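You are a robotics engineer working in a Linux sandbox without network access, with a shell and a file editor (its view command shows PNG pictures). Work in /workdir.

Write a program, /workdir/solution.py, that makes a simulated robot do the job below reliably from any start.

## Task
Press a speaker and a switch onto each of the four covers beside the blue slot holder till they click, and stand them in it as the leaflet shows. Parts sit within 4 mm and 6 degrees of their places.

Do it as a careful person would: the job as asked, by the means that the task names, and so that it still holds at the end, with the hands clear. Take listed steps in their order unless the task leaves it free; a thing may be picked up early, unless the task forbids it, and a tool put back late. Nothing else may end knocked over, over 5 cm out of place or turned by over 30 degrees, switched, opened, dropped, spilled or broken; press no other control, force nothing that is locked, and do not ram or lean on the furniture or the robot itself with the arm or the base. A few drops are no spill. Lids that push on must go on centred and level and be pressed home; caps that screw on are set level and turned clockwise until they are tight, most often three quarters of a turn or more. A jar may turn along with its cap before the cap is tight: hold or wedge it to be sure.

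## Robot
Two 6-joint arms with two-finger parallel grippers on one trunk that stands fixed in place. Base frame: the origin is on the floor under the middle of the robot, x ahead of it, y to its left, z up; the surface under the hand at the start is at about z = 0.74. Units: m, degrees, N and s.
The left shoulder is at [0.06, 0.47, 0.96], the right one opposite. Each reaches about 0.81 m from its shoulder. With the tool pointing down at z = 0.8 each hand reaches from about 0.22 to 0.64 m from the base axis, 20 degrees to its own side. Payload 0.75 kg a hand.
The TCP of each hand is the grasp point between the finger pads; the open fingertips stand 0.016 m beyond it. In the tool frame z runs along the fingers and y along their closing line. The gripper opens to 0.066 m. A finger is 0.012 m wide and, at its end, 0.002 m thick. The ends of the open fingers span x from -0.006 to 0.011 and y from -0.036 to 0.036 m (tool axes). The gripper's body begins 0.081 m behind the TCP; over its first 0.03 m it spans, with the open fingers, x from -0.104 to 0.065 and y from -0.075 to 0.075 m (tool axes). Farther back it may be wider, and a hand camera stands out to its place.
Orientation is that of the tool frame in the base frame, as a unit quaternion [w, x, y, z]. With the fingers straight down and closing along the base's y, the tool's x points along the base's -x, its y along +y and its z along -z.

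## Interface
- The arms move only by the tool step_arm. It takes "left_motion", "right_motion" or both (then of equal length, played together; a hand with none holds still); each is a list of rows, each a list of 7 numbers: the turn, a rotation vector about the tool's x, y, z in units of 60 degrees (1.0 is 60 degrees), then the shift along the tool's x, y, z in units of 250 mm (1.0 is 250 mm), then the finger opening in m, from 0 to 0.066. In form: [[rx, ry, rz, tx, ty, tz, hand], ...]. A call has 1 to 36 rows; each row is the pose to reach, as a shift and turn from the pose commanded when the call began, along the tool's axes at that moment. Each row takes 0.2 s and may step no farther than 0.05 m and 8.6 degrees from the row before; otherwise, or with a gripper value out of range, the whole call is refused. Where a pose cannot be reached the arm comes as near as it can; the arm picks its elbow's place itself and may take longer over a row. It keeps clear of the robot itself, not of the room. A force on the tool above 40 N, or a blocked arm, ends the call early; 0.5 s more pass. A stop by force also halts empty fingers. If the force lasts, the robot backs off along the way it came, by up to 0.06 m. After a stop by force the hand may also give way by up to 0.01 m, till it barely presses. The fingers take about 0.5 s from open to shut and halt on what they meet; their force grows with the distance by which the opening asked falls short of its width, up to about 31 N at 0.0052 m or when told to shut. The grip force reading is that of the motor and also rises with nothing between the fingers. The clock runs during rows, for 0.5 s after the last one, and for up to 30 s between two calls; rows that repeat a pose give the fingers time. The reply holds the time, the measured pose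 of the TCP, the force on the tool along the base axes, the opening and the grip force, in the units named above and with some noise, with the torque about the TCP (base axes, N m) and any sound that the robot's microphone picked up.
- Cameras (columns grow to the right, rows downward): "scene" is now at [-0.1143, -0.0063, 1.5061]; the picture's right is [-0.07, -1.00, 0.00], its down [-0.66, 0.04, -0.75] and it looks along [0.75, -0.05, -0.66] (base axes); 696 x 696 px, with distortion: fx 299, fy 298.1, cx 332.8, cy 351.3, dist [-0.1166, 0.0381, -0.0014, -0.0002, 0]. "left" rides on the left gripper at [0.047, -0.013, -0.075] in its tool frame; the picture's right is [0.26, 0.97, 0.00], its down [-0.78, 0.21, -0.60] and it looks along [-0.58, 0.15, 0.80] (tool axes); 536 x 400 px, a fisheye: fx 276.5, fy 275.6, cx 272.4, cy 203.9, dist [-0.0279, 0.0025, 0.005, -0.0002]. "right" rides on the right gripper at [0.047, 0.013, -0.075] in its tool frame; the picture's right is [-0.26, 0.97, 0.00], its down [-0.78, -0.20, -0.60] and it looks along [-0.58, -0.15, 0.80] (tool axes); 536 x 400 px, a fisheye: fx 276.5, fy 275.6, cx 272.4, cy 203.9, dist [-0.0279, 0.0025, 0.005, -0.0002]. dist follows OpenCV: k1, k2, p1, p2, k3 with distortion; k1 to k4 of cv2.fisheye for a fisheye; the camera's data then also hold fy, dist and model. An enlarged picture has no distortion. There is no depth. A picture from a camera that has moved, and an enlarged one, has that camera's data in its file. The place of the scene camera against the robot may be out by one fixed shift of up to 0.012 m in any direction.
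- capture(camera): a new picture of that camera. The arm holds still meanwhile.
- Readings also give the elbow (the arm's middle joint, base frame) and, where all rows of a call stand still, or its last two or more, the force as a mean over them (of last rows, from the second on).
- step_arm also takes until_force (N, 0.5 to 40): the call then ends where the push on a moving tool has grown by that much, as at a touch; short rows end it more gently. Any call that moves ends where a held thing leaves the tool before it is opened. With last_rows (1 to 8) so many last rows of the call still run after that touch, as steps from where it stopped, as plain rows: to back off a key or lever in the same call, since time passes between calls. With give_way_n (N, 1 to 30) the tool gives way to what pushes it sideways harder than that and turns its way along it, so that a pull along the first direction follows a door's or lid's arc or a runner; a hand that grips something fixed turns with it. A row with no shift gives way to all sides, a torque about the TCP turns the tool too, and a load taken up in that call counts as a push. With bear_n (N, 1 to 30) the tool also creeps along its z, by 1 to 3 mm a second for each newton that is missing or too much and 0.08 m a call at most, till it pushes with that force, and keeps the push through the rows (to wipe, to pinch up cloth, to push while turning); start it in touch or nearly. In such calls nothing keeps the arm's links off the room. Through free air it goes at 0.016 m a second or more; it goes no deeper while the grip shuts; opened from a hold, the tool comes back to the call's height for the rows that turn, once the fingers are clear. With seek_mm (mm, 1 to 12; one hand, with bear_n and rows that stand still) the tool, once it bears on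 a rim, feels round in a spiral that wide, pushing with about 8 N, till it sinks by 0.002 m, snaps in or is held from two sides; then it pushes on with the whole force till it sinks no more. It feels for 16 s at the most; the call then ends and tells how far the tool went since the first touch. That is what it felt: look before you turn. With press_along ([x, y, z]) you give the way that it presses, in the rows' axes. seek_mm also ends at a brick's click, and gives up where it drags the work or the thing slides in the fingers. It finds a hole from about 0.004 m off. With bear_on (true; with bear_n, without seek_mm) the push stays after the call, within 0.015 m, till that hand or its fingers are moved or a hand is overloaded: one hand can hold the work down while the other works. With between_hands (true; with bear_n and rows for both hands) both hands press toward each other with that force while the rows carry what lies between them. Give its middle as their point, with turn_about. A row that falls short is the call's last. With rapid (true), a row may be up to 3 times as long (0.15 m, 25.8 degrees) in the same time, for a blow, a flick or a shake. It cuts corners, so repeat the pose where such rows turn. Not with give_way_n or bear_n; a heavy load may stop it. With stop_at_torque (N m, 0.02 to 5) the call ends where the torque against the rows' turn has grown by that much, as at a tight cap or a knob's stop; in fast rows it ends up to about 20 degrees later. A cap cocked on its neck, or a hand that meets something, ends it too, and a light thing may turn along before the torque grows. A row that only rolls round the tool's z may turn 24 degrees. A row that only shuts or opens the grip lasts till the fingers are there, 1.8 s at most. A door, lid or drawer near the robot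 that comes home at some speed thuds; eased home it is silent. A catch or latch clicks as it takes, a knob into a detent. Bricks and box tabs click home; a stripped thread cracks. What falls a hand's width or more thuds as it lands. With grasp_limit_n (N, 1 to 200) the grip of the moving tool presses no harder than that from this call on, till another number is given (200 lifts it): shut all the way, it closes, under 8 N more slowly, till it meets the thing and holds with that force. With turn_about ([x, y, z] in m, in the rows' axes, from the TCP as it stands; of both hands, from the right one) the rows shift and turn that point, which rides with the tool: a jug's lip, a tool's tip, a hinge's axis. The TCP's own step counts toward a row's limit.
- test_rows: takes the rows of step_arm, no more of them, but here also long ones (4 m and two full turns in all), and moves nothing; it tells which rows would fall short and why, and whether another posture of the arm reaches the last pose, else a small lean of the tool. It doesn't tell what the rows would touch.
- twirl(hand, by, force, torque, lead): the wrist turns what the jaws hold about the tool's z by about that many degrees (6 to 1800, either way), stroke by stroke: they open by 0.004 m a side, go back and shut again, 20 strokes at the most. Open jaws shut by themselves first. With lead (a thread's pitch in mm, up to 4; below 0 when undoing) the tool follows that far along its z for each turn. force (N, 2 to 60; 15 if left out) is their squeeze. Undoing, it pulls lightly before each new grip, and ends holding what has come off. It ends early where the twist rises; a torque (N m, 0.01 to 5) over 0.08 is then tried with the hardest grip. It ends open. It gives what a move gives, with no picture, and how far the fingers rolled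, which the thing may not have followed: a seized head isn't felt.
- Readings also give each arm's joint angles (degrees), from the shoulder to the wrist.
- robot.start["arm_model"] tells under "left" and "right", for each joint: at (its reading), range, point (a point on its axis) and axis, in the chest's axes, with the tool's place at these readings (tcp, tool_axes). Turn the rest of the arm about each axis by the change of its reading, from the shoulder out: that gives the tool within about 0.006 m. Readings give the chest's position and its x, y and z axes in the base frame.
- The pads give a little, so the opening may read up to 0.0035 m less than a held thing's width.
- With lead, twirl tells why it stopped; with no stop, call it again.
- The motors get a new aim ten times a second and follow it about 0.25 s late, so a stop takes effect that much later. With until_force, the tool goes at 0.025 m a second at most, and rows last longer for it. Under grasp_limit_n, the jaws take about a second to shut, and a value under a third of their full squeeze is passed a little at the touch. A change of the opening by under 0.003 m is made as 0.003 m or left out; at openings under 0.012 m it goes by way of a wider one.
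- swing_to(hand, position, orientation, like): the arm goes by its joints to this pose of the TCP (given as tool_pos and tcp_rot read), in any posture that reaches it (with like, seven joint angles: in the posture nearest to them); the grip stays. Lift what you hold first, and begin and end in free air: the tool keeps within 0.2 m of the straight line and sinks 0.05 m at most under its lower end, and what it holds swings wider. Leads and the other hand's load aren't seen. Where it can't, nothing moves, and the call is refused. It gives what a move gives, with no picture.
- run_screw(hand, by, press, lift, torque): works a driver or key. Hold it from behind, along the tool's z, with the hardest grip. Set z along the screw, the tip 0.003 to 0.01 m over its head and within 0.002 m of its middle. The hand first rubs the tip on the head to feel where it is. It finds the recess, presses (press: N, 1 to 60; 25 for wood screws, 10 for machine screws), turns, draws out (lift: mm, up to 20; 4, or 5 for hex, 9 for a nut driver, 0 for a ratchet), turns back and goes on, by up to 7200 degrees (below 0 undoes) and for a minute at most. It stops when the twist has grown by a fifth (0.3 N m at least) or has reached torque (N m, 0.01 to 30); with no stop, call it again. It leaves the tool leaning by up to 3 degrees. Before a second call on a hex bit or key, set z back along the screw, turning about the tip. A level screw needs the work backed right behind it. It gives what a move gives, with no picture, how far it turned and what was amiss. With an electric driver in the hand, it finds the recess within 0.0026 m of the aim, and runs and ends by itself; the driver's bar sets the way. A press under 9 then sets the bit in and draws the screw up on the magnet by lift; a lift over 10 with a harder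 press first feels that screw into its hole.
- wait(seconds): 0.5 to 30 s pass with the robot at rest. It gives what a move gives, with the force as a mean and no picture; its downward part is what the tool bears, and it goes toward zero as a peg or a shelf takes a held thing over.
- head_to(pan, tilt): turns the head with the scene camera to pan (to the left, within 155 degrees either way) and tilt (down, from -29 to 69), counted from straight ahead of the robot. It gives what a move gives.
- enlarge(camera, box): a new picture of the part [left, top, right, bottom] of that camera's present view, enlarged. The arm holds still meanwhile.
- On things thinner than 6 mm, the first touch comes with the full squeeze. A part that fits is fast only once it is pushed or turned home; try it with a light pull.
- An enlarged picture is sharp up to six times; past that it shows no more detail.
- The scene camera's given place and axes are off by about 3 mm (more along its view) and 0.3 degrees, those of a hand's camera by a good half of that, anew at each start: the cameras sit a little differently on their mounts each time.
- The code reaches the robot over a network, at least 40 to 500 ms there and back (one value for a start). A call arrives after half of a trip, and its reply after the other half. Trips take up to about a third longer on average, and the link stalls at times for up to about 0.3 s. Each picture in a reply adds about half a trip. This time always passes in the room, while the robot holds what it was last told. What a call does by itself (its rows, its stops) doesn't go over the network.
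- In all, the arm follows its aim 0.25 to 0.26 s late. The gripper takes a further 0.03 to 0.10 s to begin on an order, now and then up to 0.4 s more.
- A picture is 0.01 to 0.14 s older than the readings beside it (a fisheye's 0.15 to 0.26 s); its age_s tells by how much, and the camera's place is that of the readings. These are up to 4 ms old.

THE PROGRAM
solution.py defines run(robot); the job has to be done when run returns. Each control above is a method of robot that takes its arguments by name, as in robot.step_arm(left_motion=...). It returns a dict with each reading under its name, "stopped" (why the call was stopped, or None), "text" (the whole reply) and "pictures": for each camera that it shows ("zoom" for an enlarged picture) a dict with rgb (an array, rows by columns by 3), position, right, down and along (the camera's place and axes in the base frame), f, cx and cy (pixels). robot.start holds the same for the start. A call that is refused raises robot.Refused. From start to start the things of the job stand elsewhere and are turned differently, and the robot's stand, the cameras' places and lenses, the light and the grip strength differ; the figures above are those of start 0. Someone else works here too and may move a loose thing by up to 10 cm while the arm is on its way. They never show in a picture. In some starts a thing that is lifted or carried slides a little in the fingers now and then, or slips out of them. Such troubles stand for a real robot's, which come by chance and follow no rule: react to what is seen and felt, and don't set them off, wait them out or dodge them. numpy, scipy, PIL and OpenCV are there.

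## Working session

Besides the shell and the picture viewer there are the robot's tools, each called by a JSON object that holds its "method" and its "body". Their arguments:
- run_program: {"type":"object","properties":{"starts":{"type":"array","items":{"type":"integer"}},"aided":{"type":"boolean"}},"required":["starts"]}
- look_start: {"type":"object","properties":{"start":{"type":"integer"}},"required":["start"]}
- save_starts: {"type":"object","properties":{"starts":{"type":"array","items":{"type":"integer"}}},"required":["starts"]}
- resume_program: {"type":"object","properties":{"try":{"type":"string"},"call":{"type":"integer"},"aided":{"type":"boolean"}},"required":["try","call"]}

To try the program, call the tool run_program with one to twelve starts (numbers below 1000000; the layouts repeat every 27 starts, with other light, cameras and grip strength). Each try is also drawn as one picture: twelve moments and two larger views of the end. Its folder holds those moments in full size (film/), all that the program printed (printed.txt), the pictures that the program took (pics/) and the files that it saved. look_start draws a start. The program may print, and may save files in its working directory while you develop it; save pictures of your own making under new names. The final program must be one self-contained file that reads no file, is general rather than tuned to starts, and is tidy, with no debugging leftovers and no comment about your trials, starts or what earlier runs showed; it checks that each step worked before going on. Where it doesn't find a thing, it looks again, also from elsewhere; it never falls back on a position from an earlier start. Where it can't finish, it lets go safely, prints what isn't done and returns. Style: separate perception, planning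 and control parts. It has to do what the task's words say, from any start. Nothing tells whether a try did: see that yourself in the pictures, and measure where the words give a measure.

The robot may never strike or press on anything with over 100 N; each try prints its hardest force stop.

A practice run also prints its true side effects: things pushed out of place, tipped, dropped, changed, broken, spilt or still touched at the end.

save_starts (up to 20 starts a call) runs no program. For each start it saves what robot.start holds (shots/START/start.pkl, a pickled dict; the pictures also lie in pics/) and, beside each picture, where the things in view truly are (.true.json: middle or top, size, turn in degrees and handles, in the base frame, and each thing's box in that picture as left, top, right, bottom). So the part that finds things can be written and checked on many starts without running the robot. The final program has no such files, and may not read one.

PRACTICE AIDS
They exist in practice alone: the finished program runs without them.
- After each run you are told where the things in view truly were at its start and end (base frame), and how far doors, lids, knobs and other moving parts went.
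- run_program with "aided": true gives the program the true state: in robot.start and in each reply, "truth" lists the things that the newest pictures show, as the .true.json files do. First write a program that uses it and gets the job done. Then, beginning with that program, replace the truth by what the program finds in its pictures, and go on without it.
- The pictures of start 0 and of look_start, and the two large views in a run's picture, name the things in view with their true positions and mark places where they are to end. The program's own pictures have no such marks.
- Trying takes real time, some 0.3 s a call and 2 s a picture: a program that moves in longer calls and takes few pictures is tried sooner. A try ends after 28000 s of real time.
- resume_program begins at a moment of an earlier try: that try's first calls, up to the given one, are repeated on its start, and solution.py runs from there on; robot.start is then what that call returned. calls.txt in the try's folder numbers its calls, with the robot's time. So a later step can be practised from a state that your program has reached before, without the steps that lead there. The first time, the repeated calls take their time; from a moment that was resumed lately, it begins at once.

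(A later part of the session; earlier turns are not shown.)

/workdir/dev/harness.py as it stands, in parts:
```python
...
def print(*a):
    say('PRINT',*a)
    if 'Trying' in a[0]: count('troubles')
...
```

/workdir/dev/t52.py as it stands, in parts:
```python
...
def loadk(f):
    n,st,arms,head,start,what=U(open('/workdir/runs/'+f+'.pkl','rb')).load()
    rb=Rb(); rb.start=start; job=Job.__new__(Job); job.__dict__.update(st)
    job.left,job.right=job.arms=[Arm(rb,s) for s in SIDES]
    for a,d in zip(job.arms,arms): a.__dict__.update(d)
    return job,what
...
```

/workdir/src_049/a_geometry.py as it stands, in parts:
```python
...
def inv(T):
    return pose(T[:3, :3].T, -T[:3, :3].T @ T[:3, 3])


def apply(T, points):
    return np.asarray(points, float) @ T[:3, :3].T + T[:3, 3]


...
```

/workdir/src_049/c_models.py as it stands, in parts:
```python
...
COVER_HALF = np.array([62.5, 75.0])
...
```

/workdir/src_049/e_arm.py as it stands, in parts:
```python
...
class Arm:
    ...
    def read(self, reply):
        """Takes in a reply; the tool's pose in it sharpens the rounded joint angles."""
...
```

```bash
cd /workdir; cat dev/l.sh; cat dev/v.py; cat dev/lib.py | head -80; W=200 sh dev/l.sh 051_start42 130 250 | cut -c1-200 | head -120
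```

```text
# usage: l.sh RUN from to [all]
awk -v a=$2 -v b=$3 '{n=substr($1,2)+0; if(n>=a&&n<=b) print}' /workdir/runs/$1/log.txt | if [ -z "$4" ]; then grep -v "nudge\|  go \|kept\|SOUND snap\|it sank"; else cat; fi | sed 's/  */ /g; s/silver power //; s/green safe //; s/bare safe //' | cut -c1-${W:-150}
exec(open('/workdir/dev/lib.py').read())
V=nviews(sys.argv[1]); a=sys.argv[2]; size=int(sys.argv[3]) if len(sys.argv)>3 else 320
N=[n for n in V if int(a.split('-')[0])<=n<=int(a.split('-')[1])] if '-' in a else [int(x) for x in a.split(',')]
ims=[]
for n in N:
    v=V[n]; im=bright(v.rgb,1.5)
    for m,T,g in v.fits[-2:]: overlay(v,globals()[m],T,im=im,r=int(10*696/size))
    ims.append(label(cv2.resize(im,(size,size),interpolation=cv2.INTER_AREA),'%d %s'%(n,v.h)))
save(ims,min(len(ims),1600//size))
import pickle,glob,json,sys,os,time
for _f in sorted(glob.glob('/workdir/src/*.py')): exec(compile(open(_f).read(),_f,'exec'))
np.set_printoptions(precision=2,suppress=True,linewidth=220)
def plot(series,w=400,h=300,title=''):
    im=np.full((h,w,3),255,np.uint8); X=np.concatenate([s[0] for s in series]);Y=np.concatenate([s[1] for s in series])
    x0,x1,y0,y1=X.min(),X.max()+1e-9,Y.min(),Y.max()+1e-9
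    for k,(x,y) in enumerate(series):
        P=np.c_[10+(np.array(x)-x0)/(x1-x0)*(w-20),h-10-(np.array(y)-y0)/(y1-y0)*(h-35)].astype(np.int32); c=[(200,0,0),(0,130,0),(0,0,220),(0,0,0),(200,120,0),(150,0,150)][k%6]
        cv2.polylines(im,[P],False,c,1,cv2.LINE_AA)
        for p in P: cv2.circle(im,tuple(p),2,c,-1)
    cv2.putText(im,'%s x %.2f..%.2f y %.2f..%.2f'%(title,x0,x1,y0,y1),(5,15),0,0.45,(0,0,0)); return im
def save(ims,cols=3,f='/tmp/m.png',size=None):
    if size: ims=[cv2.resize(i,(size,i.shape[0]*size//i.shape[1]),interpolation=cv2.INTER_AREA) for i in ims]
    h=max(i.shape[0] for i in ims); w=max(i.shape[1] for i in ims); cols=min(cols,len(ims))
    W=np.zeros((h*((len(ims)+cols-1)//cols),w*cols,3),np.uint8)
    for k,i in enumerate(ims): W[k//cols*h:k//cols*h+i.shape[0],k%cols*w:k%cols*w+i.shape[1]]=i
    cv2.imwrite(f,W[:,:,::-1])
def bright(rgb,g=1.8): return (255*np.clip(rgb/255.*g,0,1)**.7).astype(np.uint8)
def dots(im,pts,col=(255,0,0),scale=1,r=10):
    for p in pts:
        if np.all(abs(p)<3000): cv2.circle(im,tuple(int(x) for x in ((p+.5)*scale-.5)*16),r,col,-1,cv2.LINE_AA,4)
    return im
def picture(f):
    d=json.load(open(f[:-4]+'.json')); d['rgb']=cv2.imread(f)[:,:,::-1].copy(); return d
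def views(run):
    LOG,V=pickle.load(open('/workdir/runs/%s/log.pkl'%run,'rb')); out={}
    F=[f for f in sorted(glob.glob('/workdir/runs/%s/pics/*_zoom.png'%run)) if json.load(open(f[:-4]+'.json'))['position'][2]<1.4]
    for (n,d),f in zip(V.items(),F[-len(V):]):
        v=View(picture(f)); v.T=d['T']; v.__dict__.update(tool=d['tool'],o=d['o'],h=d['h'],p=d['p'],q=d['q']); v.screens=[s.grown(.5).placed(d['tool']) for s in finger_solids(d['o'])]; out[n]=v
    return out
def overlay(v,model,T,g=1.2,col=(255,0,0),im=None,r=9):
    im=bright(v.rgb,g) if im is None else im
    for P,*_ in model(apply(inv(T),v.eye)):
        P=apply(T,P); dots(im,v.pixels(P[v.shows(P)]),col,r=r)
    return im
def label(im,t): cv2.putText(im,str(t),(4,16),0,.55,(255,255,0),2); return im
def nviews(run):
    out={}
    for n,d in pickle.load(open('/workdir/runs/%s/log.pkl'%run,'rb')).items():
        v=View(dict(d['data'],rgb=cv2.imread('/workdir/runs/%s/v%d.png'%(run,n))[:,:,::-1])); v.__dict__.update({k:x for k,x in d.items() if k!='data'}); v.call=n
        if 'tool' in d: v.screens=[s.grown(.5).placed(d['tool']) for s in finger_solids(d['o'])]
        out[n]=v
    return out
[130 230s] TRUE switch [361. 76. 757.] -92.00 0 [0.75, 0.764]
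[130 230s] fit 130 switch 0.66 152 off [ 0. 0.3 -0.7 0.4 -0.1 -0.1] tilt 0
[132 234s] TRUE switch [361. 76. 757.] -92.00 0 [0.75, 0.764]
[132 234s] fit 132 switch 0.52 120 off [-0.2 -0.1 0.5 -0.2 1. 0.6] tilt 1
[133 238s] settle left [-0.1 -0.9 1.2] F [-2.9 4.9 -1.1]
[135 242s] settle left [ 0. -0.4 -1.1] F [ 3.6 -4.7 -1.2]
[137 246s] settle left [ 0.7 -1.4 0.4] F [-1. 0.7 -0.7]
[137 246s] approach left 1.20 0.90 calls 5 err [ 0.7 -0.9 0.7] own 
[137 246s] TAKE left switch<[363.6 74.6 752.6] -91> G(w6 o20 t0 c0.0) 15
[138 248s] grip left (0, 15) -> 6.20 sag [-0. -0.2 0.2]
[140 252s] grip left (0,) -> 5.90 sag [ 0.4 -0.2 0.8]
[141 255s] XXX DROP switch fr 0.43 9 19 <[362. 50.9 795.2] -179> tilt 0
[142 256s] PRINT Trying again: provoked: the held thing left the tool.
[142 256s] RECOVER
[145 260s] grip left (12.0,) -> 12.10 sag [0.6 0.4 0.1]
[150 267s] LIES speaker [407. 182. 756.] -92.00 0
[150 267s] LIES switch [298. 164. 743.] 111.00 90
[150 267s] LIES speaker [406. 146. 756.] -92.00 0
[150 267s] LIES switch [292. 233. 743.] -172.00 90
[150 267s] LIES speaker [291. 20. 758.] 89.00 0
[150 267s] LIES switch [ 317. -105. 743.] -65.00 90
[150 267s] LIES speaker [405. 73. 756.] -107.00 0
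[150 267s] LIES switch [369. 34. 747.] -137.00 119
[152 267s] SURVEY 0 ['speaker'] (cover<[ 384.9 -211.3 740. ] -92> cover<[608.4 -41.1 740. ] 4> cover<[ 653.5 -230.3 740. ] -3> cover<[346.8 -17.3 740. ] 89>) (board<[384.9 128.2 740. ] -91>) speakers 
[152 267s] plan_next_cover -> (bring cover<[346.8 -17.3 740. ] 89> <[346.8 -17.3 740. ] 89> None None) cpu 0.3
[152 267s] FIT_PART cover<[346.8 -17.3 740. ] 89> switch
[152 267s] EXAMINE glint<[368.5 24. 760. ] 0>
[154 274s] TRUE switch [369. 34. 747.] -137.00 119 [0.741, 0.754]
[156 276s] TRUE switch [369. 34. 747.] -137.00 119 [0.741, 0.754]
[156 276s] find 154 156 0.57 373 [ 2.47 8.64 -14.59] z [ 0.64 0.6 -0.49] y [ 0.68 -0.73 -0. ] knob 1.34
[156 276s] settle 4.0 [ 0.4 -0. 0. 0. -0. -0. ]
[156 276s] FIND_KNOB switch<[369.1 30.8 750.9] 42> 1.34
[156 276s] EXAMINE -> True cpu 6.8
[156 276s] plan_picking -> (3.61 right G(w26.5 o35 t129 c0.0) hand over) cpu 1.6
[158 289s] COME_TO right switch<[369.1 30.8 750.9] 42> G(w26.5 o35 t129 c0.0)
[160 293s] TRUE switch [369. 34. 747.] -137.00 119 [0.741, 0.754]
[160 293s] fit 160 switch 0.48 135 off [-2.6 -0.3 1.2 0.3 0.9 -0.2] tilt 118
[162 297s] TRUE switch [369. 34. 747.] -137.00 119 [0.741, 0.754]
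[162 297s] fit 162 switch 0.49 120 off [ 0.5 0.1 -0.2 -0. 1.7 0. ] tilt 117
[164 303s] settle right [-0.7 -0.6 -1.8] F [-3.6 -7.2 0.4]
[166 307s] settle right [-1.8 -1.1 -2.8] F [-3.4 -5.5 -0.5]
[168 311s] settle right [-0.2 -0.2 -1.2] F [-4.9 -6.9 0.1]
[168 311s] approach right 1.20 0.90 calls 6 err [0.9 0.5 0.7] own 
[168 311s] TAKE right switch<[368.8 30.9 748.6] 43> G(w26.5 o35 t129 c0.0) 15
[169 312s] grip right (0, 15) -> 26.70 sag [0.5 0. 0.4]
[171 314s] TRUE switch [370. 34. 794.] -138.00 116 [0.787, 0.8]
[171 314s] fit 171 switch 0.43 98 off [-1.8 0.1 -0.1 -0.2 1.9 0.6] tilt 115
[171 314s] HAND_OVER right <[370. 25. 817.7] -89> G(w6 o20 t0 c0.0)
[174 325s] TRUE switch [369. 27. 815.] 90.00 65 [0.809, 0.821]
[174 325s] fit 174 switch 0.47 109 off [ 0. -0. -0.3 1.3 0.7 0.6] tilt 64
[174 325s] COME_TO left switch<[369.4 22.4 812.8] -87> G(w6 o20 t0 c0.0)
[176 332s] TRUE switch [369. 27. 816.] 90.00 65 [0.81, 0.822]
[176 332s] fit 176 switch 0.59 130 off [-0.2 0.6 1.6 -2.3 -1.4 -1. ] tilt 65
[178 335s] TRUE switch [369. 27. 816.] 90.00 65 [0.81, 0.823]
[178 335s] fit 178 switch 0.58 117 off [ 0.2 1.3 -0.7 1.1 -0.3 0.2] tilt 65
[179 339s] settle left [-1.1 -0.2 -0.3] F [-0.4 1.1 -1.8]
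[179 339s] approach left 1.20 0.90 calls 1 err [-1.1 -0.2 -0.3] own 
[180 340s] grip left (0, 200) -> 5.90 sag [0.1 0. 0.2]
[181 341s] grip right (38,) -> 37.80 sag [ 0.7 -0.1 1. ]
[184 348s] HAND_OVER -> left cpu 6.4
[185 349s] grip left (0,) -> 5.90 sag [0.7 0.2 1. ]
[187 352s] TRUE switch [353. 29. 794.] -90.00 1 [0.786, 0.801]
[187 352s] fit 187 switch 0.70 102 off [-0.2 1.4 -0.2 0.3 -0.3 0. ] tilt 0
[188 352s] TRUE cover [346. -16. 749.] 89.00 0 [0.74, 0.759]
[188 352s] fit 188 lying_cover 0.99 120 off [-0.4 -0.7 -0.6 0. -0. -0.1]
[191 359s] settle left [ 0.6 -0.9 0.5] F [ 0.7 -2.4 -0.2]
[193 363s] settle left [ 0.4 -0.9 0.7] F [-1.1 1.9 -0.3]
[193 363s] approach left 0.80 2.50 calls 4 err [ 0.1 -0.5 0.5] own [-0.5 -0.1 0.5]
[194 365s] pushed [ 1.2 0.3 -4.4 0.2 -0.3 0.1] F [ 1.31 -0.54 18.89] True
[195 366s] pushed [ 0.8 0.6 -4.2 0.3 -0.3 0.1] F [-2.1 4.3 -1.1] True
[195 366s] PUSH left True
[196 368s] grip left (17.9,) -> 17.70 sag [-0.6 0.9 0.1]
[198 370s] FIT_PART -> True cpu 22.5
[202 375s] SURVEY 0 ['speaker', 'switch'] (cover<[ 384.9 -211.3 740. ] -92> cover<[608.4 -41.1 740. ] 4> cover<[ 653.5 -230.2 740. ] -3> cover<[346.8 -16.8 740. ] 89>) (board<[384.9 128.2 740. ] -91>)
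[202 375s] plan_next_cover -> (bring cover<[346.8 -16.8 740. ] 89> <[346.8 -16.8 740. ] 89> None None) cpu 1.0
[202 375s] STAND_COVER cover<[346.8 -16.8 740. ] 89>
[202 375s] TAKE_COVER left cover<[346.8 -16.8 740. ] 89> G(w34.4 o54 t0 c0.0)
[205 383s] TRUE cover [346. -16. 749.] 89.00 0 [0.74, 0.759]
[205 383s] fit 205 lying_cover 0.91 117 off [ 0. -1.1 -0.4 -0. -0. 0. ]
[207 387s] settle left [-0.7 0.9 -1.7] F [-0.2 1.3 -0.3]
[209 391s] settle left [-0.3 1.3 -1.3] F [ 0.6 -0.3 -1.3]
[209 391s] approach left 2.50 1.50 calls 4 err [ 0. 0.8 -0.5] own 
[209 391s] TAKE left cover<[347.9 -16.8 739.6] 89> G(w34.4 o54 t0 c0.0) 200
[210 393s] grip left (0, 200) -> 34.10 sag [0.2 0. 0.3]
[212 395s] TRUE cover [347. -17. 794.] 90.00 0 [0.785, 0.804]
[212 395s] fit 212 raised 0.76 125 off [-1. 0.3 -0.1 -0.3 0.1 0.1]
[215 404s] TRUE cover [598. 110. 875.] -90.00 78 [0.8, 0.95]
[215 404s] fit 215 raised 0.77 128 off [-0.1 0.1 -2.7 -0.2 -0.6 0. ]
[215 404s] LOWER_INTO left <[634.5 108.5 819.4] -90>
[221 415s] settle left [-0.7 -0.2 -2.9] F [-2.9 2.3 -0.3]
[221 415s] LOWER_INTO -> True cpu 0.1
[222 416s] grip left (54,) -> 53.90 sag [ 0.1 -0.1 0.4]
[224 418s] TRUE cover [626. 111. 821.] -90.00 75 [0.746, 0.896]
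[224 418s] fit 224 raised 0.87 188 off [-0.5 -2. -1.3 -4.2 -0.2 0.3]
[224 418s] MEASURE_STANDING
[227 423s] TRUE speaker [632. 75. 878.] -90.00 75 [0.866, 0.889]
[227 423s] TRUE switch [626. 66. 813.] 90.00 75 [0.798, 0.828]
[227 423s] TRUE cover [626. 111. 821.] -90.00 75 [0.746, 0.896]
[227 423s] fit 227 seated_parts 0.61 129 off [-1.1 -0.5 0.1 -0.6 -0.2 -0.3]
[227 423s] MEASURE_STANDING -> -0.94 cpu 0.1
[229 423s] SURVEY 1 [] (cover<[ 384.9 -211.3 740. ] -92> cover<[608.4 -41.1 740. ] 4> cover<[ 653.5 -230.3 740. ] -3>) (board<[384.9 128.2 740. ] -91>) speakers [408. 72. 753.] [408. 145. 753.] [409. 
[229 423s] plan_next_cover -> (bring cover<[ 384.9 -211.3 740. ] -92> <[350. -20. 740.] 90> right G(w34.4 o54 t0 c0.0)) cpu 0.9
[229 423s] TAKE_COVER right cover<[ 384.9 -211.3 740. ] -92> G(w34.4 o54 t0 c0.0)
[232 432s] TRUE cover [ 385. -210. 749.] -93.00 0 [0.74, 0.759]
[232 432s] fit 232 lying_cover 0.86 120 off [ 0.7 0.4 0.3 0.1 -0.2 0.1]
[234 435s] settle right [ 0.5 -0.2 0.2] F [-2.9 -2.2 -1. ]
[234 435s] approach right 2.50 1.50 calls 2 err [ 0.5 -0.2 0.2] own 
[234 435s] TAKE right cover<[ 385.3 -212. 740.3] -92> G(w34.4 o54 t0 c0.0) 200
[235 437s] grip right (0, 200) -> 34.10 sag [0.2 0.2 0.3]
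[237 439s] TRUE cover [ 385. -210. 795.] -93.00 0 [0.785, 0.805]
[237 439s] fit 237 raised 0.70 91 off [-0.2 0.2 -0.2 0.2 -0.3 -0.1]
[237 439s] LAY right <[350. -20. 740.] 90> 54
[240 448s] settle right [-0.6 0.9 5.2] F [-0.5 -1.5 9.4]
[242 451s] settle right [ 1. -0.3 6.3] F [-1.8 -4.1 3.4]
[244 455s] settle right [0.7 0.5 7.3] F [-5.4 -7.1 6.8]
[245 457s] settle right [1.5 1.9 8.3] F [ 1.4 1.3 12.1]
[247 461s] settle right [0.2 0.1 9.2] F [-2.2 -4.1 10.5]
[247 461s] approach right 3 2.50 calls 9 err [-0.7 -1.2 5.3] own [-1.2 0.7 5.3]
[247 461s] PRINT Trying again: the right hand is held up short of [303. -32. 760.].
[247 461s] RECOVER
```

```bash
cd /workdir; python3 dev/v.py 051_start42 130,154,156,160,171,174,176,187 400; cat runs/051_start42/printed.txt | tail -20; ls runs/051_start42 | grep -v "^v\|^k"
```

```text
calls.txt
film
film.png
log.pkl
log.txt
pics
printed.txt
solution.py
```

View /tmp/m.png

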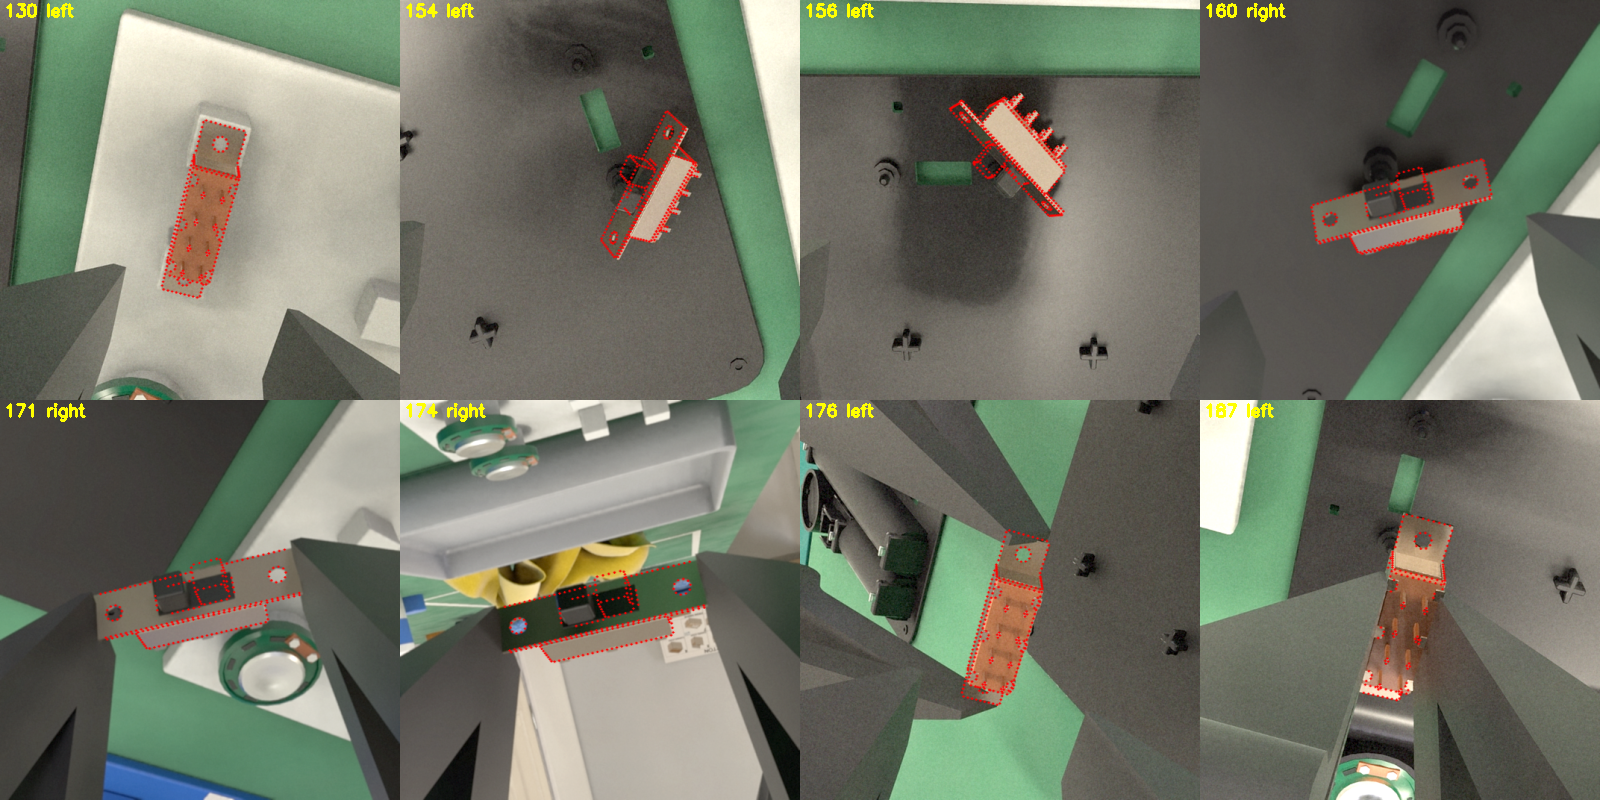

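```bash
cd /workdir; W=230 sh dev/l.sh 051_start42 229 300 all | cut -c1-230 | grep -v kept | head -70; python3 dev/v.py 051_start42 228,229,232,237 500
```

```text
[229 423s] SURVEY 1 [] (cover<[ 384.9 -211.3 740. ] -92> cover<[608.4 -41.1 740. ] 4> cover<[ 653.5 -230.3 740. ] -3>) (board<[384.9 128.2 740. ] -91>) speakers [408. 72. 753.] [408. 145. 753.] [409. 182. 753.] switches [ 319. -10
[229 423s] plan_next_cover -> (bring cover<[ 384.9 -211.3 740. ] -92> <[350. -20. 740.] 90> right G(w34.4 o54 t0 c0.0)) cpu 0.9
[229 423s] TAKE_COVER right cover<[ 384.9 -211.3 740. ] -92> G(w34.4 o54 t0 c0.0)
[230 430s] go right [ 432. -201. 825.] err [-0.8 -0.4 0.4] [0. 0.1 0.3] q [ 35. 31. 92. 2. 58. 123.]
[231 432s] go right [ 432. -201. 785.] err [-0.3 0.5 -1. ] [-0.2 0.1 0.4] q [ 35. 36. 93. 2. 52. 124.]
[232 432s] TRUE cover [ 385. -210. 749.] -93.00 0 [0.74, 0.759]
[232 432s] fit 232 lying_cover 0.86 120 off [ 0.7 0.4 0.3 0.1 -0.2 0.1]
[233 434s] go right [ 433. -202. 773.] err [-1.8 -1.1 -2. ] [-0.3 0.3 -0. ] q [ 35. 37. 93. 2. 51. 124.]
[234 435s] settle right [ 0.5 -0.2 0.2] F [-2.9 -2.2 -1. ]
[234 435s] approach right 2.50 1.50 calls 2 err [ 0.5 -0.2 0.2] own 
[234 435s] TAKE right cover<[ 385.3 -212. 740.3] -92> G(w34.4 o54 t0 c0.0) 200
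[235 437s] grip right (0, 200) -> 34.10 sag [0.2 0.2 0.3]
[236 439s] go right [ 434. -202. 806.] err [-0.2 -0. 0.4] [ 0.1 -0.2 -0. ] q [ 35. 33. 92. 3. 55. 123.]
[237 439s] TRUE cover [ 385. -210. 795.] -93.00 0 [0.785, 0.805]
[237 439s] fit 237 raised 0.70 91 off [-0.2 0.2 -0.2 0.2 -0.3 -0.1]
[237 439s] LAY right <[350. -20. 740.] 90> 54
[238 444s] go right [303. -32. 806.] err [-0.4 -0.5 -1.9] [-0.2 0.1 0. ] q [ 60. 40. 79. 2. 61. -34.]
[239 446s] go right [303. -32. 772.] err [-1.7 -0.4 -1.5] [-0.2 0.1 0.1] q [ 60. 43. 80. 2. 57. -34.]
[240 448s] settle right [-0.6 0.9 5.2] F [-0.5 -1.5 9.4]
[241 449s] go right [304. -33. 771.] err [ 0.6 -0.2 1.1] [ 0.1 -0.3 0.1] q [ 60. 43. 81. 2. 57. -34.]
[242 451s] settle right [ 1. -0.3 6.3] F [-1.8 -4.1 3.4]
[243 453s] go right [303. -33. 770.] err [1.4 1.8 1.2] [ 0.3 -0.1 0.3] q [ 60. 44. 80. 2. 57. -34.]
[244 455s] settle right [0.7 0.5 7.3] F [-5.4 -7.1 6.8]
[245 457s] settle right [1.5 1.9 8.3] F [ 1.4 1.3 12.1]
[246 459s] go right [302. -34. 768.] err [-0.3 0.2 0.5] [-0.1 0. 0.3] q [ 60. 43. 81. 2. 56. -34.]
[247 461s] settle right [0.2 0.1 9.2] F [-2.2 -4.1 10.5]
[247 461s] approach right 3 2.50 calls 9 err [-0.7 -1.2 5.3] own [-1.2 0.7 5.3]
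[247 461s] PRINT Trying again: the right hand is held up short of [303. -32. 760.].
[247 461s] RECOVER
[249 464s] LAY right <[ 385.3 -212. 740.3] -92> 54
[250 470s] go right [ 433. -202. 806.] err [ 0.8 -0.3 -0.8] [ 0. -0. -0.1] q [ 35. 33. 92. 3. 55. 123.]
[251 472s] go right [ 433. -202. 772.] err [ 0.1 0.1 -0.3] [ 0.1 0. -0.2] q [ 35. 37. 93. 3. 50. 123.]
[252 474s] settle right [-0.2 0.5 6. ] F [-4.4 -3.3 9.4]
[253 476s] go right [ 433. -202. 771.] err [1.9 0.4 1.3] [ 0.2 -0.5 -0. ] q [ 35. 37. 93. 3. 50. 123.]
[254 478s] settle right [ 0.9 -0.7 6.8] F [-4.8 -4.7 11. ]
[255 479s] go right [ 432. -202. 770.] err [0.2 0.7 0.6] [ 0.1 -0. 0. ] q [ 35. 37. 93. 3. 50. 123.]
[256 482s] settle right [-0.2 0.4 7.7] F [-4.4 -2.8 12.9]
[257 483s] settle right [0.4 1.4 8.7] F [-4.8 -2.2 12.8]
[258 485s] settle right [1.1 2.3 9.6] F [-6.1 -3.4 12. ]
[258 485s] approach right 3 2.50 calls 8 err [0.8 1.6 5.2] own [-1.7 0.8 5.2]
[258 485s] PRINT Trying again: the right hand is held up short of [ 433. -202. 760.].
[258 485s] RECOVER
[260 488s] LAY right <[ 385.3 -212. 740.3] -92> 54
[261 490s] go right [ 433. -202. 806.] err [ 0.8 -0.1 0.9] [ 0.2 -0.2 -0. ] q [ 35. 33. 92. 3. 55. 123.]
[262 492s] go right [ 433. -202. 772.] err [-0. -0. -0.8] [-0.2 -0.1 -0.1] q [ 35. 37. 93. 3. 50. 123.]
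[263 494s] settle right [ 0.6 -0.8 6. ] F [-4.1 -2.1 7. ]
[264 495s] go right [ 432. -202. 771.] err [1.7 0.4 0.8] [ 0.2 -0.2 -0.1] q [ 35. 37. 93. 3. 50. 123.]
[265 498s] settle right [1.1 0.7 6.7] F [-1. -1.2 11. ]
[266 499s] go right [ 432. -202. 770.] err [1. 0.8 1.6] [ 0.2 -0.5 0.1] q [ 35. 37. 93. 3. 50. 123.]
[267 501s] settle right [0.7 0.9 7.7] F [-7.1 -5. 7.1]
[268 503s] settle right [1.9 2. 8.6] F [-6.2 -4. 9.3]
[269 505s] go right [ 431. -203. 768.] err [2.4 0.8 1.7] [ 0.3 -0.5 -0.2] q [ 34. 37. 94. 3. 49. 123.]
[270 507s] settle right [2.3 1.8 9.6] F [-8.8 -4.7 9.2]
[270 507s] approach right 3 2.50 calls 9 err [1.1 0.6 5. ] own [-0.7 1.1 5. ]
[270 507s] PRINT Trying again: the right hand is held up short of [ 433. -202. 760.].
[270 507s] RECOVER
[272 510s] LAY right <[ 385.3 -212. 740.3] -92> 54
[273 512s] go right [ 433. -202. 806.] err [ 0.3 0.7 -0.2] [-0. -0.1 0.3] q [ 35. 33. 92. 3. 55. 123.]
[274 513s] go right [ 433. -202. 772.] err [-0.2 -0.8 -1. ] [ 0. 0.2 -0.1] q [ 34. 37. 93. 3. 50. 123.]
[275 515s] settle right [-0. -0. 5.5] F [-6.1 -3.2 6.8]
[276 517s] go right [ 433. -202. 771.] err [0.7 0.2 0.4] [-0. -0.2 -0.1] q [ 35. 37. 93. 3. 50. 123.]
[277 519s] settle right [ 0.3 -0.6 6.5] F [-6.3 -4. 11.1]
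[278 521s] go right [ 433. -202. 770.] err [ 0.1 -0. 0.5] [-0. -0. -0.] q [ 35. 37. 93. 3. 50. 123.]
[279 523s] settle right [0.4 1. 7.9] F [-5.8 -4.2 3.9]
[280 525s] settle right [1.7 2.5 8.5] F [-6.7 -4.9 8.9]
[281 527s] go right [ 432. -203. 768.] err [1.6 0.2 1.1] [ 0.1 -0.1 0.1] q [ 34. 37. 93. 3. 50. 123.]
[282 529s] settle right [1.8 0.6 9.5] F [-2.4 -2.9 12.9]
[282 529s] approach right 3 2.50 calls 9 err [ 0.8 -0.6 5.1] own [0.6 0.8 5.1]
[282 529s] PRINT Trying again: the right hand is held up short of [ 433. -202. 760.].
[282 529s] RECOVER
```

View /tmp/m.png

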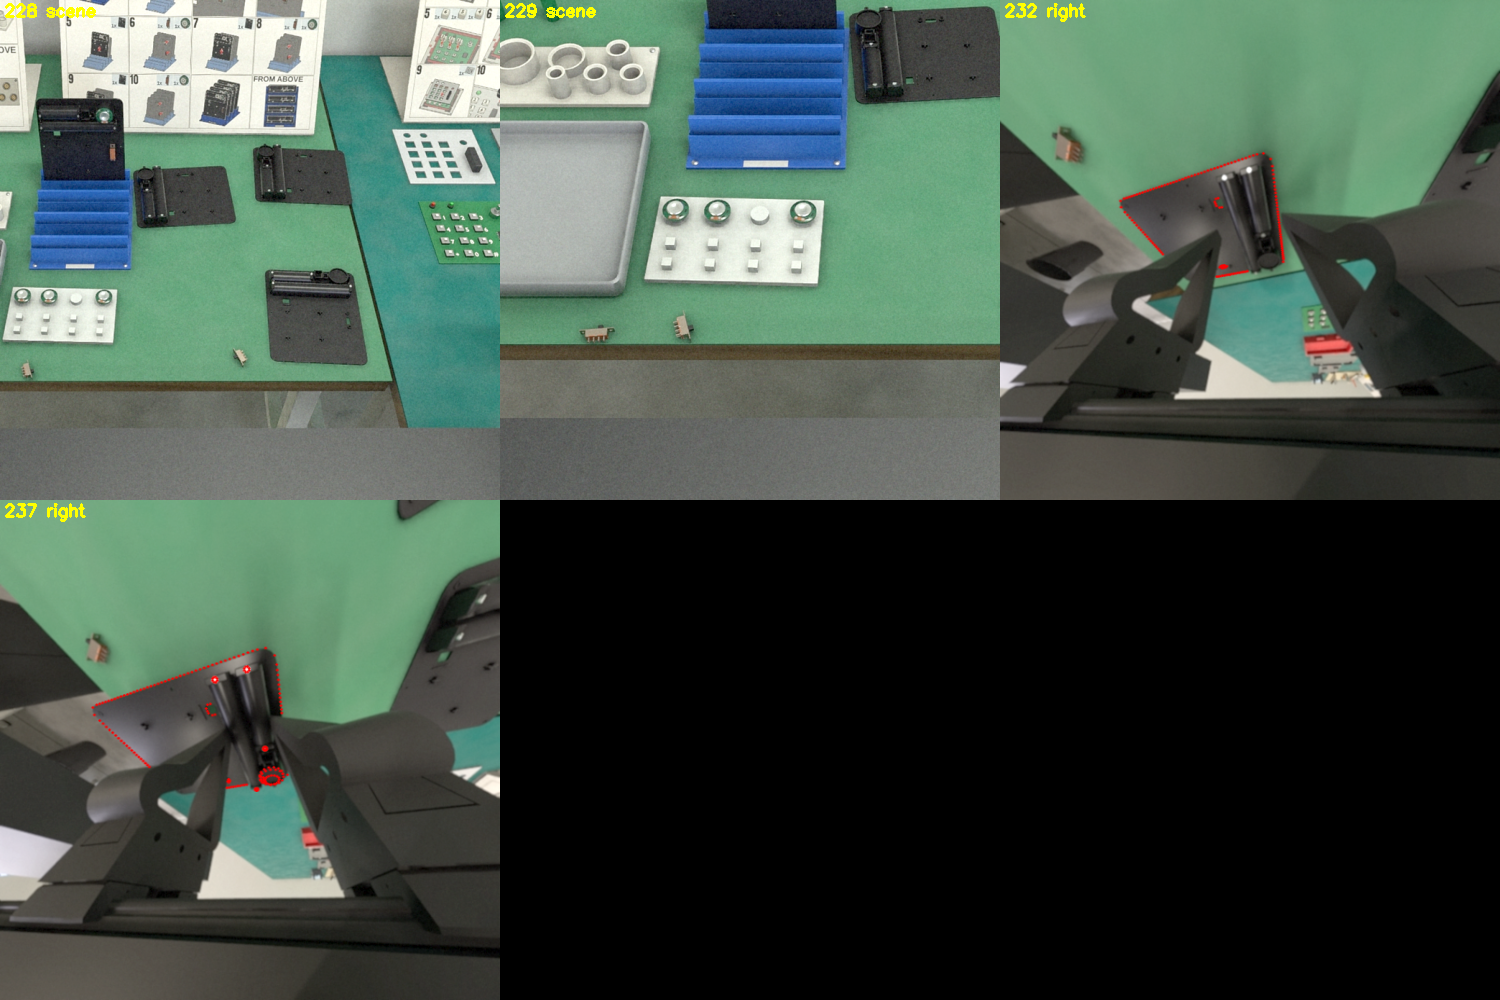

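```bash
cd /workdir; for s in 28 29; do echo == $s; grep -E "XXX|PRINT|SURVEY|plan_next|plan_pick|FIT_PART c|STAND_COVER|SOUND.*(thud|drop)|STOP" runs/051_start$s/log.txt | cut -c1-330 | sed 's/  */ /g' | head -48; done
```

```text
== 28
[13 12s] SURVEY 0 [] (cover<[ 651.4 -279.2 740. ] -44> cover<[ 425. -111.2 740. ] -85> cover<[ 420.1 -286.2 740. ] -69> cover<[608.7 -66.3 740. ] -10>) (board<[395. 116.3 740. ] -86>) speakers [421. 63. 753.] [419. 99. 753.] [416. 135. 753.] [414. 171. 753.] switches [345. -9. 745.] [382. 62. 751.] [305. 104. 745.] [343
[41 54s] SURVEY 0 [] (cover<[ 416.5 -115.4 740. ] -85> cover<[ 411.5 -290.4 740. ] -69> cover<[600.1 -70.5 740. ] -10> cover<[ 642.9 -283.3 740. ] -44>) (board<[386.5 112.2 740. ] -86>) speakers [413. 59. 753.] [410. 95. 753.] [408. 131. 753.] [406. 167. 753.] switches [337. -13. 745.] [373. 57. 751.] [297. 99. 745.] [334
[41 54s] plan_next_cover -> (clear glint<[336.6 -13.4 745. ] 0> <[360. -45. 740.] 90>) cpu 1.3
[45 63s] plan_picking -> (0.17 right G(w26.5 o35 t80 c0.0) set down) cpu 0.4
[64 102s] XXX DROP switch fr 0.64 6 8 <[308.8 46.5 786.8] 63> tilt 90
[65 105s] PRINT Trying again: provoked: the held thing left the tool.
[75 115s] SURVEY 0 [] (cover<[ 416.5 -115.4 740. ] -85> cover<[ 411.5 -290.4 740. ] -69> cover<[600.1 -70.5 740. ] -10> cover<[ 642.9 -283.3 740. ] -44>) (board<[386.5 112.2 740. ] -86>) speakers [413. 59. 753.] [410. 95. 753.] [408. 131. 753.] [406. 167. 753.] switches [322. 14. 745.] [373. 57. 751.] [297. 100. 745.] [33
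[75 115s] plan_next_cover -> (bring cover<[ 416.5 -115.4 740. ] -85> <[355. -65. 740.] 100> right G(w34.4 o54 t0 c0.0)) cpu 0.9
[89 141s] FIT_PART cover<[355.1 -65.8 739.4] 99> speaker
[89 141s] plan_picking -> (0.67 left G(w13.1 o19 t0 c0.0) fit) cpu 0.0
[100 160s] XXX DROP speaker fr 0.53 10 17 <[379.9 3.8 799.6] 164> tilt 0
[101 161s] PRINT Trying again: provoked: the held thing left the tool.
[111 171s] SURVEY 0 [] (cover<[ 411.5 -290.4 740. ] -69> cover<[600.1 -70.5 740. ] -10> cover<[ 642.9 -283.4 740. ] -44> cover<[355.1 -64.7 740. ] 100>) (board<[386.5 112.1 740. ] -86>) speakers [392. 18. 740.] [410. 95. 753.] [408. 131. 753.] [406. 167. 753.] switches [323. 14. 745.] [374. 57. 751.] [297. 99. 745.] [334.
[111 171s] plan_next_cover -> (bring cover<[355.1 -64.7 740. ] 100> <[355.1 -64.7 740. ] 100> None None) cpu 0.9
[111 171s] FIT_PART cover<[355.1 -64.7 740. ] 100> speaker
[111 171s] plan_picking -> (1.17 left G(w13.1 o19 t0 c0.0) fit) cpu 0.0
[132 206s] FIT_PART cover<[356.3 -64.5 739.2] 99> switch
[140 224s] plan_picking -> (1.28 left G(w6 o20 t0 c0.0) fit) cpu 0.4
[167 270s] SURVEY 0 ['speaker', 'switch'] (cover<[ 411.5 -290.4 740. ] -69> cover<[600.1 -70.5 740. ] -10> cover<[ 642.9 -283.3 740. ] -44> cover<[354.9 -62.3 740. ] 99>) (board<[386.5 112.2 740. ] -86>) speakers [292. -37. 762.] [410. 95. 753.] [408. 131. 753.] [406. 167. 753.] switches [346. -17. 760.] [323. 14. 745.] [297
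[167 270s] plan_next_cover -> (bring cover<[354.9 -62.3 740. ] 99> <[354.9 -62.3 740. ] 99> None None) cpu 1.0
[167 270s] STAND_COVER cover<[354.9 -62.3 740. ] 99>
[192 314s] SURVEY 1 [] (cover<[ 411.5 -290.4 740. ] -69> cover<[600.1 -70.5 740. ] -10> cover<[ 642.9 -283.3 740. ] -44>) (board<[386.5 112.1 740. ] -86>) speakers [410. 95. 753.] [408. 131. 753.] [406. 167. 753.] switches [323. 14. 745.] [297. 99. 745.] [334. 141. 745.]
[192 314s] plan_next_cover -> (bring cover<[ 411.5 -290.4 740. ] -69> <[355. -65. 740.] 100> right G(w34.4 o54 t0 c0.0)) cpu 0.7
[206 339s] FIT_PART cover<[355.1 -64.2 739.8] 100> speaker
[206 339s] plan_picking -> (0.60 left G(w13.1 o19 t0 c0.0) fit) cpu 0.0
[217 358s] XXX DROP speaker fr 0.56 10 17 <[383.6 18.2 799.2] 164> tilt 0
[218 358s] PRINT Trying again: provoked: the held thing left the tool.
[228 369s] SURVEY 1 [] (cover<[600.1 -70.5 740. ] -10> cover<[ 642.9 -283.4 740. ] -44> cover<[355. -63.5 740. ] 100>) (board<[386.5 112.2 740. ] -86>) speakers [396. 38. 740.] [408. 131. 753.] [406. 167. 753.] switches [323. 14. 745.] [297. 99. 745.] [334. 141. 745.]
[228 369s] plan_next_cover -> (bring cover<[355. -63.5 740. ] 100> <[355. -63.5 740. ] 100> None None) cpu 0.7
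[228 369s] FIT_PART cover<[355. -63.5 740. ] 100> speaker
[228 369s] plan_picking -> None cpu 0.0
[228 369s] plan_picking -> (0.57 left G(w13.1 o19 t0 c0.0) fit) cpu 0.0
[247 400s] FIT_PART cover<[356.4 -62.9 739.2] 100> switch
[251 405s] plan_picking -> (2.82 left G(w26.5 o35 t99 c0.6) hand over) cpu 1.2
[264 438s] XXX DROP switch fr 0.98 18 18 <[370.3 -25.4 789.1] 88> tilt 50
[265 440s] PRINT Trying again: provoked: the held thing left the tool.
[275 451s] SURVEY 1 ['speaker'] (cover<[600.1 -70.5 740. ] -10> cover<[ 642.9 -283.3 740. ] -44> cover<[354.7 -62. 740. ] 99>) (board<[386.5 112.2 740. ] -86>) speakers [292. -36. 762.] [396. 38. 740.] [406. 167. 753.] switches [367. -91. 747.] [297. 99. 745.] [334. 141. 745.]
[275 451s] plan_next_cover -> (bring cover<[354.7 -62. 740. ] 99> <[354.7 -62. 740. ] 99> None None) cpu 0.3
[275 451s] FIT_PART cover<[354.7 -62. 740. ] 99> switch
[279 459s] plan_picking -> (2.51 left G(w26.5 o35 t99 c0.6) hand over) cpu 1.0
[318 532s] SURVEY 1 ['speaker', 'switch'] (cover<[600.1 -70.5 740. ] -10> cover<[ 642.9 -283.3 740. ] -44> cover<[355. -61.5 740. ] 99>) (board<[386.5 112.2 740. ] -86>) speakers [292. -36. 762.] [396. 38. 740.] [406. 167. 753.] switches [367. -91. 747.] [346. -16. 760.] [334. 141. 745.]
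[318 532s] plan_next_cover -> (bring cover<[355. -61.5 740. ] 99> <[355. -61.5 740. ] 99> None None) cpu 0.6
[318 532s] STAND_COVER cover<[355. -61.5 740. ] 99>
[325 547s] STOP stopped in row 6 (left hand): the held thing left the tool; the commanded pose is now the measured one
[325 547s] PRINT Trying again: left arm: stopped in row 6 (left hand): the held thing left the tool; the commanded pose is now the measured one.
[347 582s] SURVEY 1 ['speaker', 'switch'] (cover<[600.2 -70.5 740. ] -10> cover<[ 642.9 -283.3 740. ] -44> cover<[355. -65.7 740. ] 99>) (board<[386.5 112.2 740. ] -86>) speakers [292. -40. 762.] [396. 38. 740.] [406. 167. 753.] switches [345. -82. 747.] [347. -20. 760.] [334. 141. 745.]
[347 582s] PRINT Trying again: no cover can be brought to where both hands reach.
[352 586s] SURVEY 1 ['speaker', 'switch'] (cover<[600.1 -70.5 740. ] -10> cover<[ 643. -283.3 740. ] -44> cover<[355. -65.7 740. ] 99>) (board<[386.5 112.2 740. ] -86>) speakers [292. -40. 762.] [396. 38. 740.] [406. 167. 753.] switches [345. -82. 747.] [347. -20. 760.] [334. 141. 745.]
== 29
[13 16s] SURVEY 0 [] (cover<[ 603. -217.7 740. ] 0> cover<[404.6 -47.6 740. ] -89> cover<[ 399.2 -261.7 740. ] -165> cover<[586. -56.4 740. ] -86>) (board<[388.2 112.9 740. ] -90>) speakers [411. 59. 753.] [412. 94. 753.] [411. 132. 753.] [412. 167. 753.] switches [311. 55. 745.] [330. 110. 745.] [372. 133. 751.] [322. 17
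[41 68s] SURVEY 0 [] (cover<[ 588.8 -212.8 740. ] 0> cover<[ 384.9 -256.7 740. ] -165> cover<[390.3 -42.6 740. ] -89> cover<[571.7 -51.5 740. ] -86>) (board<[374. 118.1 740. ] -90>) speakers [397. 63. 753.] [397. 100. 753.] [397. 136. 753.] [397. 173. 753.] switches [ 540. -162. 764.] [296. 60. 745.] [316. 115. 745.] [358.
[41 68s] plan_next_cover -> (bring cover<[390.3 -42.6 740. ] -89> <[355. -45. 740.] 90> right G(w34.4 o54 t12 c0.5)) cpu 1.1
[57 102s] FIT_PART cover<[355.6 -43.7 738.8] 90> speaker
[57 102s] plan_picking -> (0.34 left G(w13.1 o19 t0 c0.0) fit) cpu 0.0
[73 134s] XXX DROP speaker fr 0.95 7 6 <[298.7 -8.3 783.4] 90> tilt 0
[74 136s] PRINT Trying again: provoked: the held thing left the tool.
[84 148s] SURVEY 0 [] (cover<[ 588.8 -212.8 740. ] 0> cover<[ 384.9 -256.7 740. ] -165> cover<[571.7 -51.5 740. ] -86> cover<[354.5 -42.9 740. ] 89>) (board<[374.1 118.1 740. ] -90>) speakers [340. -7. 742.] [397. 100. 753.] [397. 136. 753.] [397. 173. 753.] switches [296. 60. 745.] [316. 115. 745.] [357. 138. 751.] [307. 18
[84 148s] plan_next_cover -> (bring cover<[354.5 -42.9 740. ] 89> <[354.5 -42.9 740. ] 89> None None) cpu 0.8
[84 148s] FIT_PART cover<[354.5 -42.9 740. ] 89> speaker
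[84 148s] plan_picking -> (0.34 left G(w13.1 o19 t0 c0.0) fit) cpu 0.0
[107 195s] FIT_PART cover<[355.4 -44.2 739.5] 89> switch
[111 202s] plan_picking -> (2.03 right G(w26.5 o35 t99 c0.0) hand over) cpu 1.2
[122 236s] XXX DROP switch fr 0.55 3 5 <[297.7 55. 780.3] 29> tilt 90
[123 239s] PRINT Trying again: provoked: the held thing left the tool.
[133 251s] SURVEY 0 ['speaker'] (cover<[ 588.8 -212.8 740. ] 0> cover<[ 384.9 -256.7 740. ] -165> cover<[571.7 -51.5 740. ] -86> cover<[354.4 -41.9 740. ] 89>) (board<[374. 118.1 740. ] -90>) speakers [339. -6. 742.] [296. -5. 762.] [397. 136. 753.] [397. 173. 753.] switches [296. 59. 745.] [316. 115. 745.] [358. 138. 751.
[133 251s] plan_next_cover -> (bring cover<[354.4 -41.9 740. ] 89> <[354.4 -41.9 740. ] 89> None None) cpu 0.4
[133 251s] FIT_PART cover<[354.4 -41.9 740. ] 89> switch
[137 261s] plan_picking -> (11.01 left G(w13.8 o21 t90 c2.2) set down) cpu 0.4
[145 295s] plan_picking -> (0.52 left G(w6 o20 t0 c0.0) fit) cpu 0.3
[170 344s] SURVEY 0 ['speaker', 'switch'] (cover<[ 588.8 -212.8 740. ] 0> cover<[ 384.9 -256.7 740. ] -165> cover<[571.7 -51.5 740. ] -86> cover<[356.5 -44.8 740. ] 89>) (board<[374. 118.2 740. ] -90>) speakers [341. -9. 742.] [297. -8. 762.] [397. 136. 753.] [397. 173. 753.] switches [357. 1. 760.] [296. 59. 745.] [316.
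[170 344s] plan_next_cover -> (bring cover<[356.5 -44.8 740. ] 89> <[356.5 -44.8 740. ] 89> None None) cpu 1.0
[170 344s] STAND_COVER cover<[356.5 -44.8 740. ] 89>
[181 371s] STOP stopped in row 10 (left hand): the held thing left the tool; the commanded pose is now the measured one
[181 371s] SOUND thud
[181 371s] PRINT Trying again: left arm: stopped in row 10 (left hand): the held thing left the tool; the commanded pose is now the measured one.
[203 414s] SURVEY 0 ['speaker', 'switch'] (cover<[ 588.8 -212.8 740. ] 0> cover<[ 384.9 -256.7 740. ] -165> cover<[571.8 -51.5 740. ] -86> cover<[411.7 -55.3 740. ] 62>) (board<[374.1 118.2 740. ] -90>) speakers [481. -40. 742.] [375. 2. 762.] [397. 136. 753.] [397. 173. 753.] switches [431. -18. 760.] [296. 59. 745.] [316.
[203 414s] plan_next_cover -> (bring cover<[411.7 -55.3 740. ] 62> <[411.7 -55.3 740. ] 62> None None) cpu 0.9
[203 414s] STAND_COVER cover<[411.7 -55.3 740. ] 62>
[218 451s] SOUND thud
[234 476s] SURVEY 1 [] (cover<[ 588.8 -212.8 740. ] 0> cover<[ 384.9 -256.7 740. ] -165> cover<[571.7 -51.5 740. ] -86>) (board<[374. 118.2 740. ] -90>) speakers [397. 136. 753.] [397. 173. 753.] switches [296. 59. 745.] [316. 115. 745.] [307. 182. 745.]
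[234 476s] plan_next_cover -> (bring cover<[ 384.9 -256.7 740. ] -165> <[355. -45. 740.] 90> right G(w34.4 o54 t0 c0.0)) cpu 1.4
[252 518s] PRINT Trying again: the right hand is held up short of [308. -64. 760.].
[271 551s] SURVEY 1 [] (cover<[ 588.8 -212.8 740. ] 0> cover<[ 386.3 -256.8 740. ] -165> cover<[571.7 -51.5 740. ] -86>) (board<[374. 118.2 740. ] -90>) speakers [397. 136. 753.] [397. 173. 753.] switches [296. 59. 745.] [316. 115. 745.] [307. 182. 745.]
[271 551s] plan_next_cover -> (bring cover<[ 386.3 -256.8 740. ] -165> <[355. -45. 740.] 90> right G(w34.4 o54 t0 c0.0)) cpu 1.1
[285 581s] FIT_PART cover<[355.3 -45.8 739.7] 89> speaker
[285 581s] plan_picking -> (0.33 left G(w13.1 o19 t0 c0.0) fit) cpu 0.0
[296 603s] XXX DROP speaker fr 0.60 11 18 <[384.7 39. 798.9] 152> tilt 0
[297 605s] PRINT Trying again: provoked: the held thing left the tool.
[307 617s] SURVEY 1 [] (cover<[ 588.8 -212.8 740. ] 0> cover<[571.7 -51.5 740. ] -86> cover<[354.6 -44.3 740. ] 90>) (board<[374. 118.2 740. ] -90>) speakers [392. 67. 753.] [397. 173. 753.] switches [296. 59. 745.] [316. 115. 745.] [307. 182. 745.]
[307 617s] plan_next_cover -> (bring cover<[354.6 -44.3 740. ] 90> <[354.6 -44.3 740. ] 90> None None) cpu 1.0
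[307 617s] FIT_PART cover<[354.6 -44.3 740. ] 90> speaker
[307 617s] plan_picking -> (0.33 left G(w13.1 o19 t0 c0.0) fit) cpu 0.0
[326 655s] FIT_PART cover<[355.6 -45.4 739.4] 89> switch
[330 662s] plan_picking -> (11.11 left G(w13.8 o21 t90 c2.2) set down) cpu 0.4
[334 675s] plan_picking -> (3.16 left G(w26.5 o35 t99 c0.6) hand over) cpu 0.6
[343 700s] XXX DROP switch fr 0.58 10 18 <[348.4 45. 810.3] 79> tilt 56
[344 702s] PRINT Trying again: provoked: the held thing left the tool.
```

```bash
cd /workdir; cat dev/t52.py | head -30; ls runs | tail -40 | tr '\n' ' '; cat > dev/t60.py <<'E'
_s=open('/workdir/dev/t52.py').read().split("if __name__")[0]; exec(_s)
import re
for d in sorted(glob.glob('/workdir/runs/04[69]_start*')):
    out=[]
    for f in sorted(glob.glob(d+'/k*.pkl'),key=lambda f:int(f.split('/k')[-1][:-4])):
        try: job,what=loadk(f[len('/workdir/runs/'):-4])
        except Exception as e: continue
        if what[0]=='advance': continue
        s=job.scene
        for c in s.covers:
            for p in s.speakers+s.switches:
                x=apply(inv(c.T),p.at)
                if (abs(x[:2])<COVER_HALF+3).all(): out.append('%s %s %s d%d'%(f.split('/k')[-1][:-4],p.kind,x.round().astype(int),min(np.linalg.norm(p.at-a.shoulder) for a in job.arms)))
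    print(d[-11:],out)
E
python3 dev/t60.py
```

```text
exec(open('/workdir/dev/lib.py').read())
class U(pickle.Unpickler):
    def find_class(s,m,n): return globals()[n] if m.startswith('<') else super().find_class(m,n)
class Rb:
    Refused=Exception
def loadk(f):
    n,st,arms,head,start,what=U(open('/workdir/runs/'+f+'.pkl','rb')).load()
    rb=Rb(); rb.start=start; job=Job.__new__(Job); job.__dict__.update(st)
    job.left,job.right=job.arms=[Arm(rb,s) for s in SIDES]
    for a,d in zip(job.arms,arms): a.__dict__.update(d)
    return job,what
if __name__=='__main__':
  job,what=loadk('048_start0/'+sorted(os.listdir('runs/048_start0'),key=lambda f:(not f.startswith('k'),f))[0][:-4])
  a=job.left; print(a.chain.limits)
  for g in COVER_GRASPS:
    print(np.round(tilt(g.T)),round(yaw_of(g.T)),[None if q is None else q.round() for q in [a.posture(T) for T in raising(job.holder,g.T)+[entry(job.holder@STANDS[0],g.T)[k] for k in (0,5)]]])
044_start2 044_start4 044_start7 045_start0 046_start7 047_start0 047_start1 047_start12 047_start2 047_start3 047_start4 047_start5 047_start6 047_start8 047_start9 048_start0 048_start12 048_start3 048_start5 048_start6 048_start9 049_start10 049_start11 049_start12 049_start13 049_start14 049_start15 049_start16 049_start17 049_start18 049_start19 049_start8 049_start9 050_start8 051_start27 051_start28 051_start29 051_start30 051_start36 051_start42 /046_start7 []
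049_start10 []
049_start11 []
049_start12 []
049_start13 []
049_start14 []
049_start15 []
049_start16 ['55 glint [-25  46  24] d591', '55 glint [ 2 29 12] d576', '55 glint [36 29  7] d549', '76 glint [-25  46  24] d591', '76 glint [ 2 29 12] d576', '76 glint [36 29  7] d549', '123 glint [-25  46  24] d591', '123 glint [ 2 29 12] d576', '123 glint [36 29  7] d549', '174 glint [40 29  7] d546', '174 glint [23 28  7] d560', '195 glint [40 29  7] d546', '195 glint [23 28  7] d560', '250 glint [40 29  7] d546', '250 glint [23 28  7] d560']
049_start17 []
049_start18 []
049_start19 []
/049_start8 []
/049_start9 []
```

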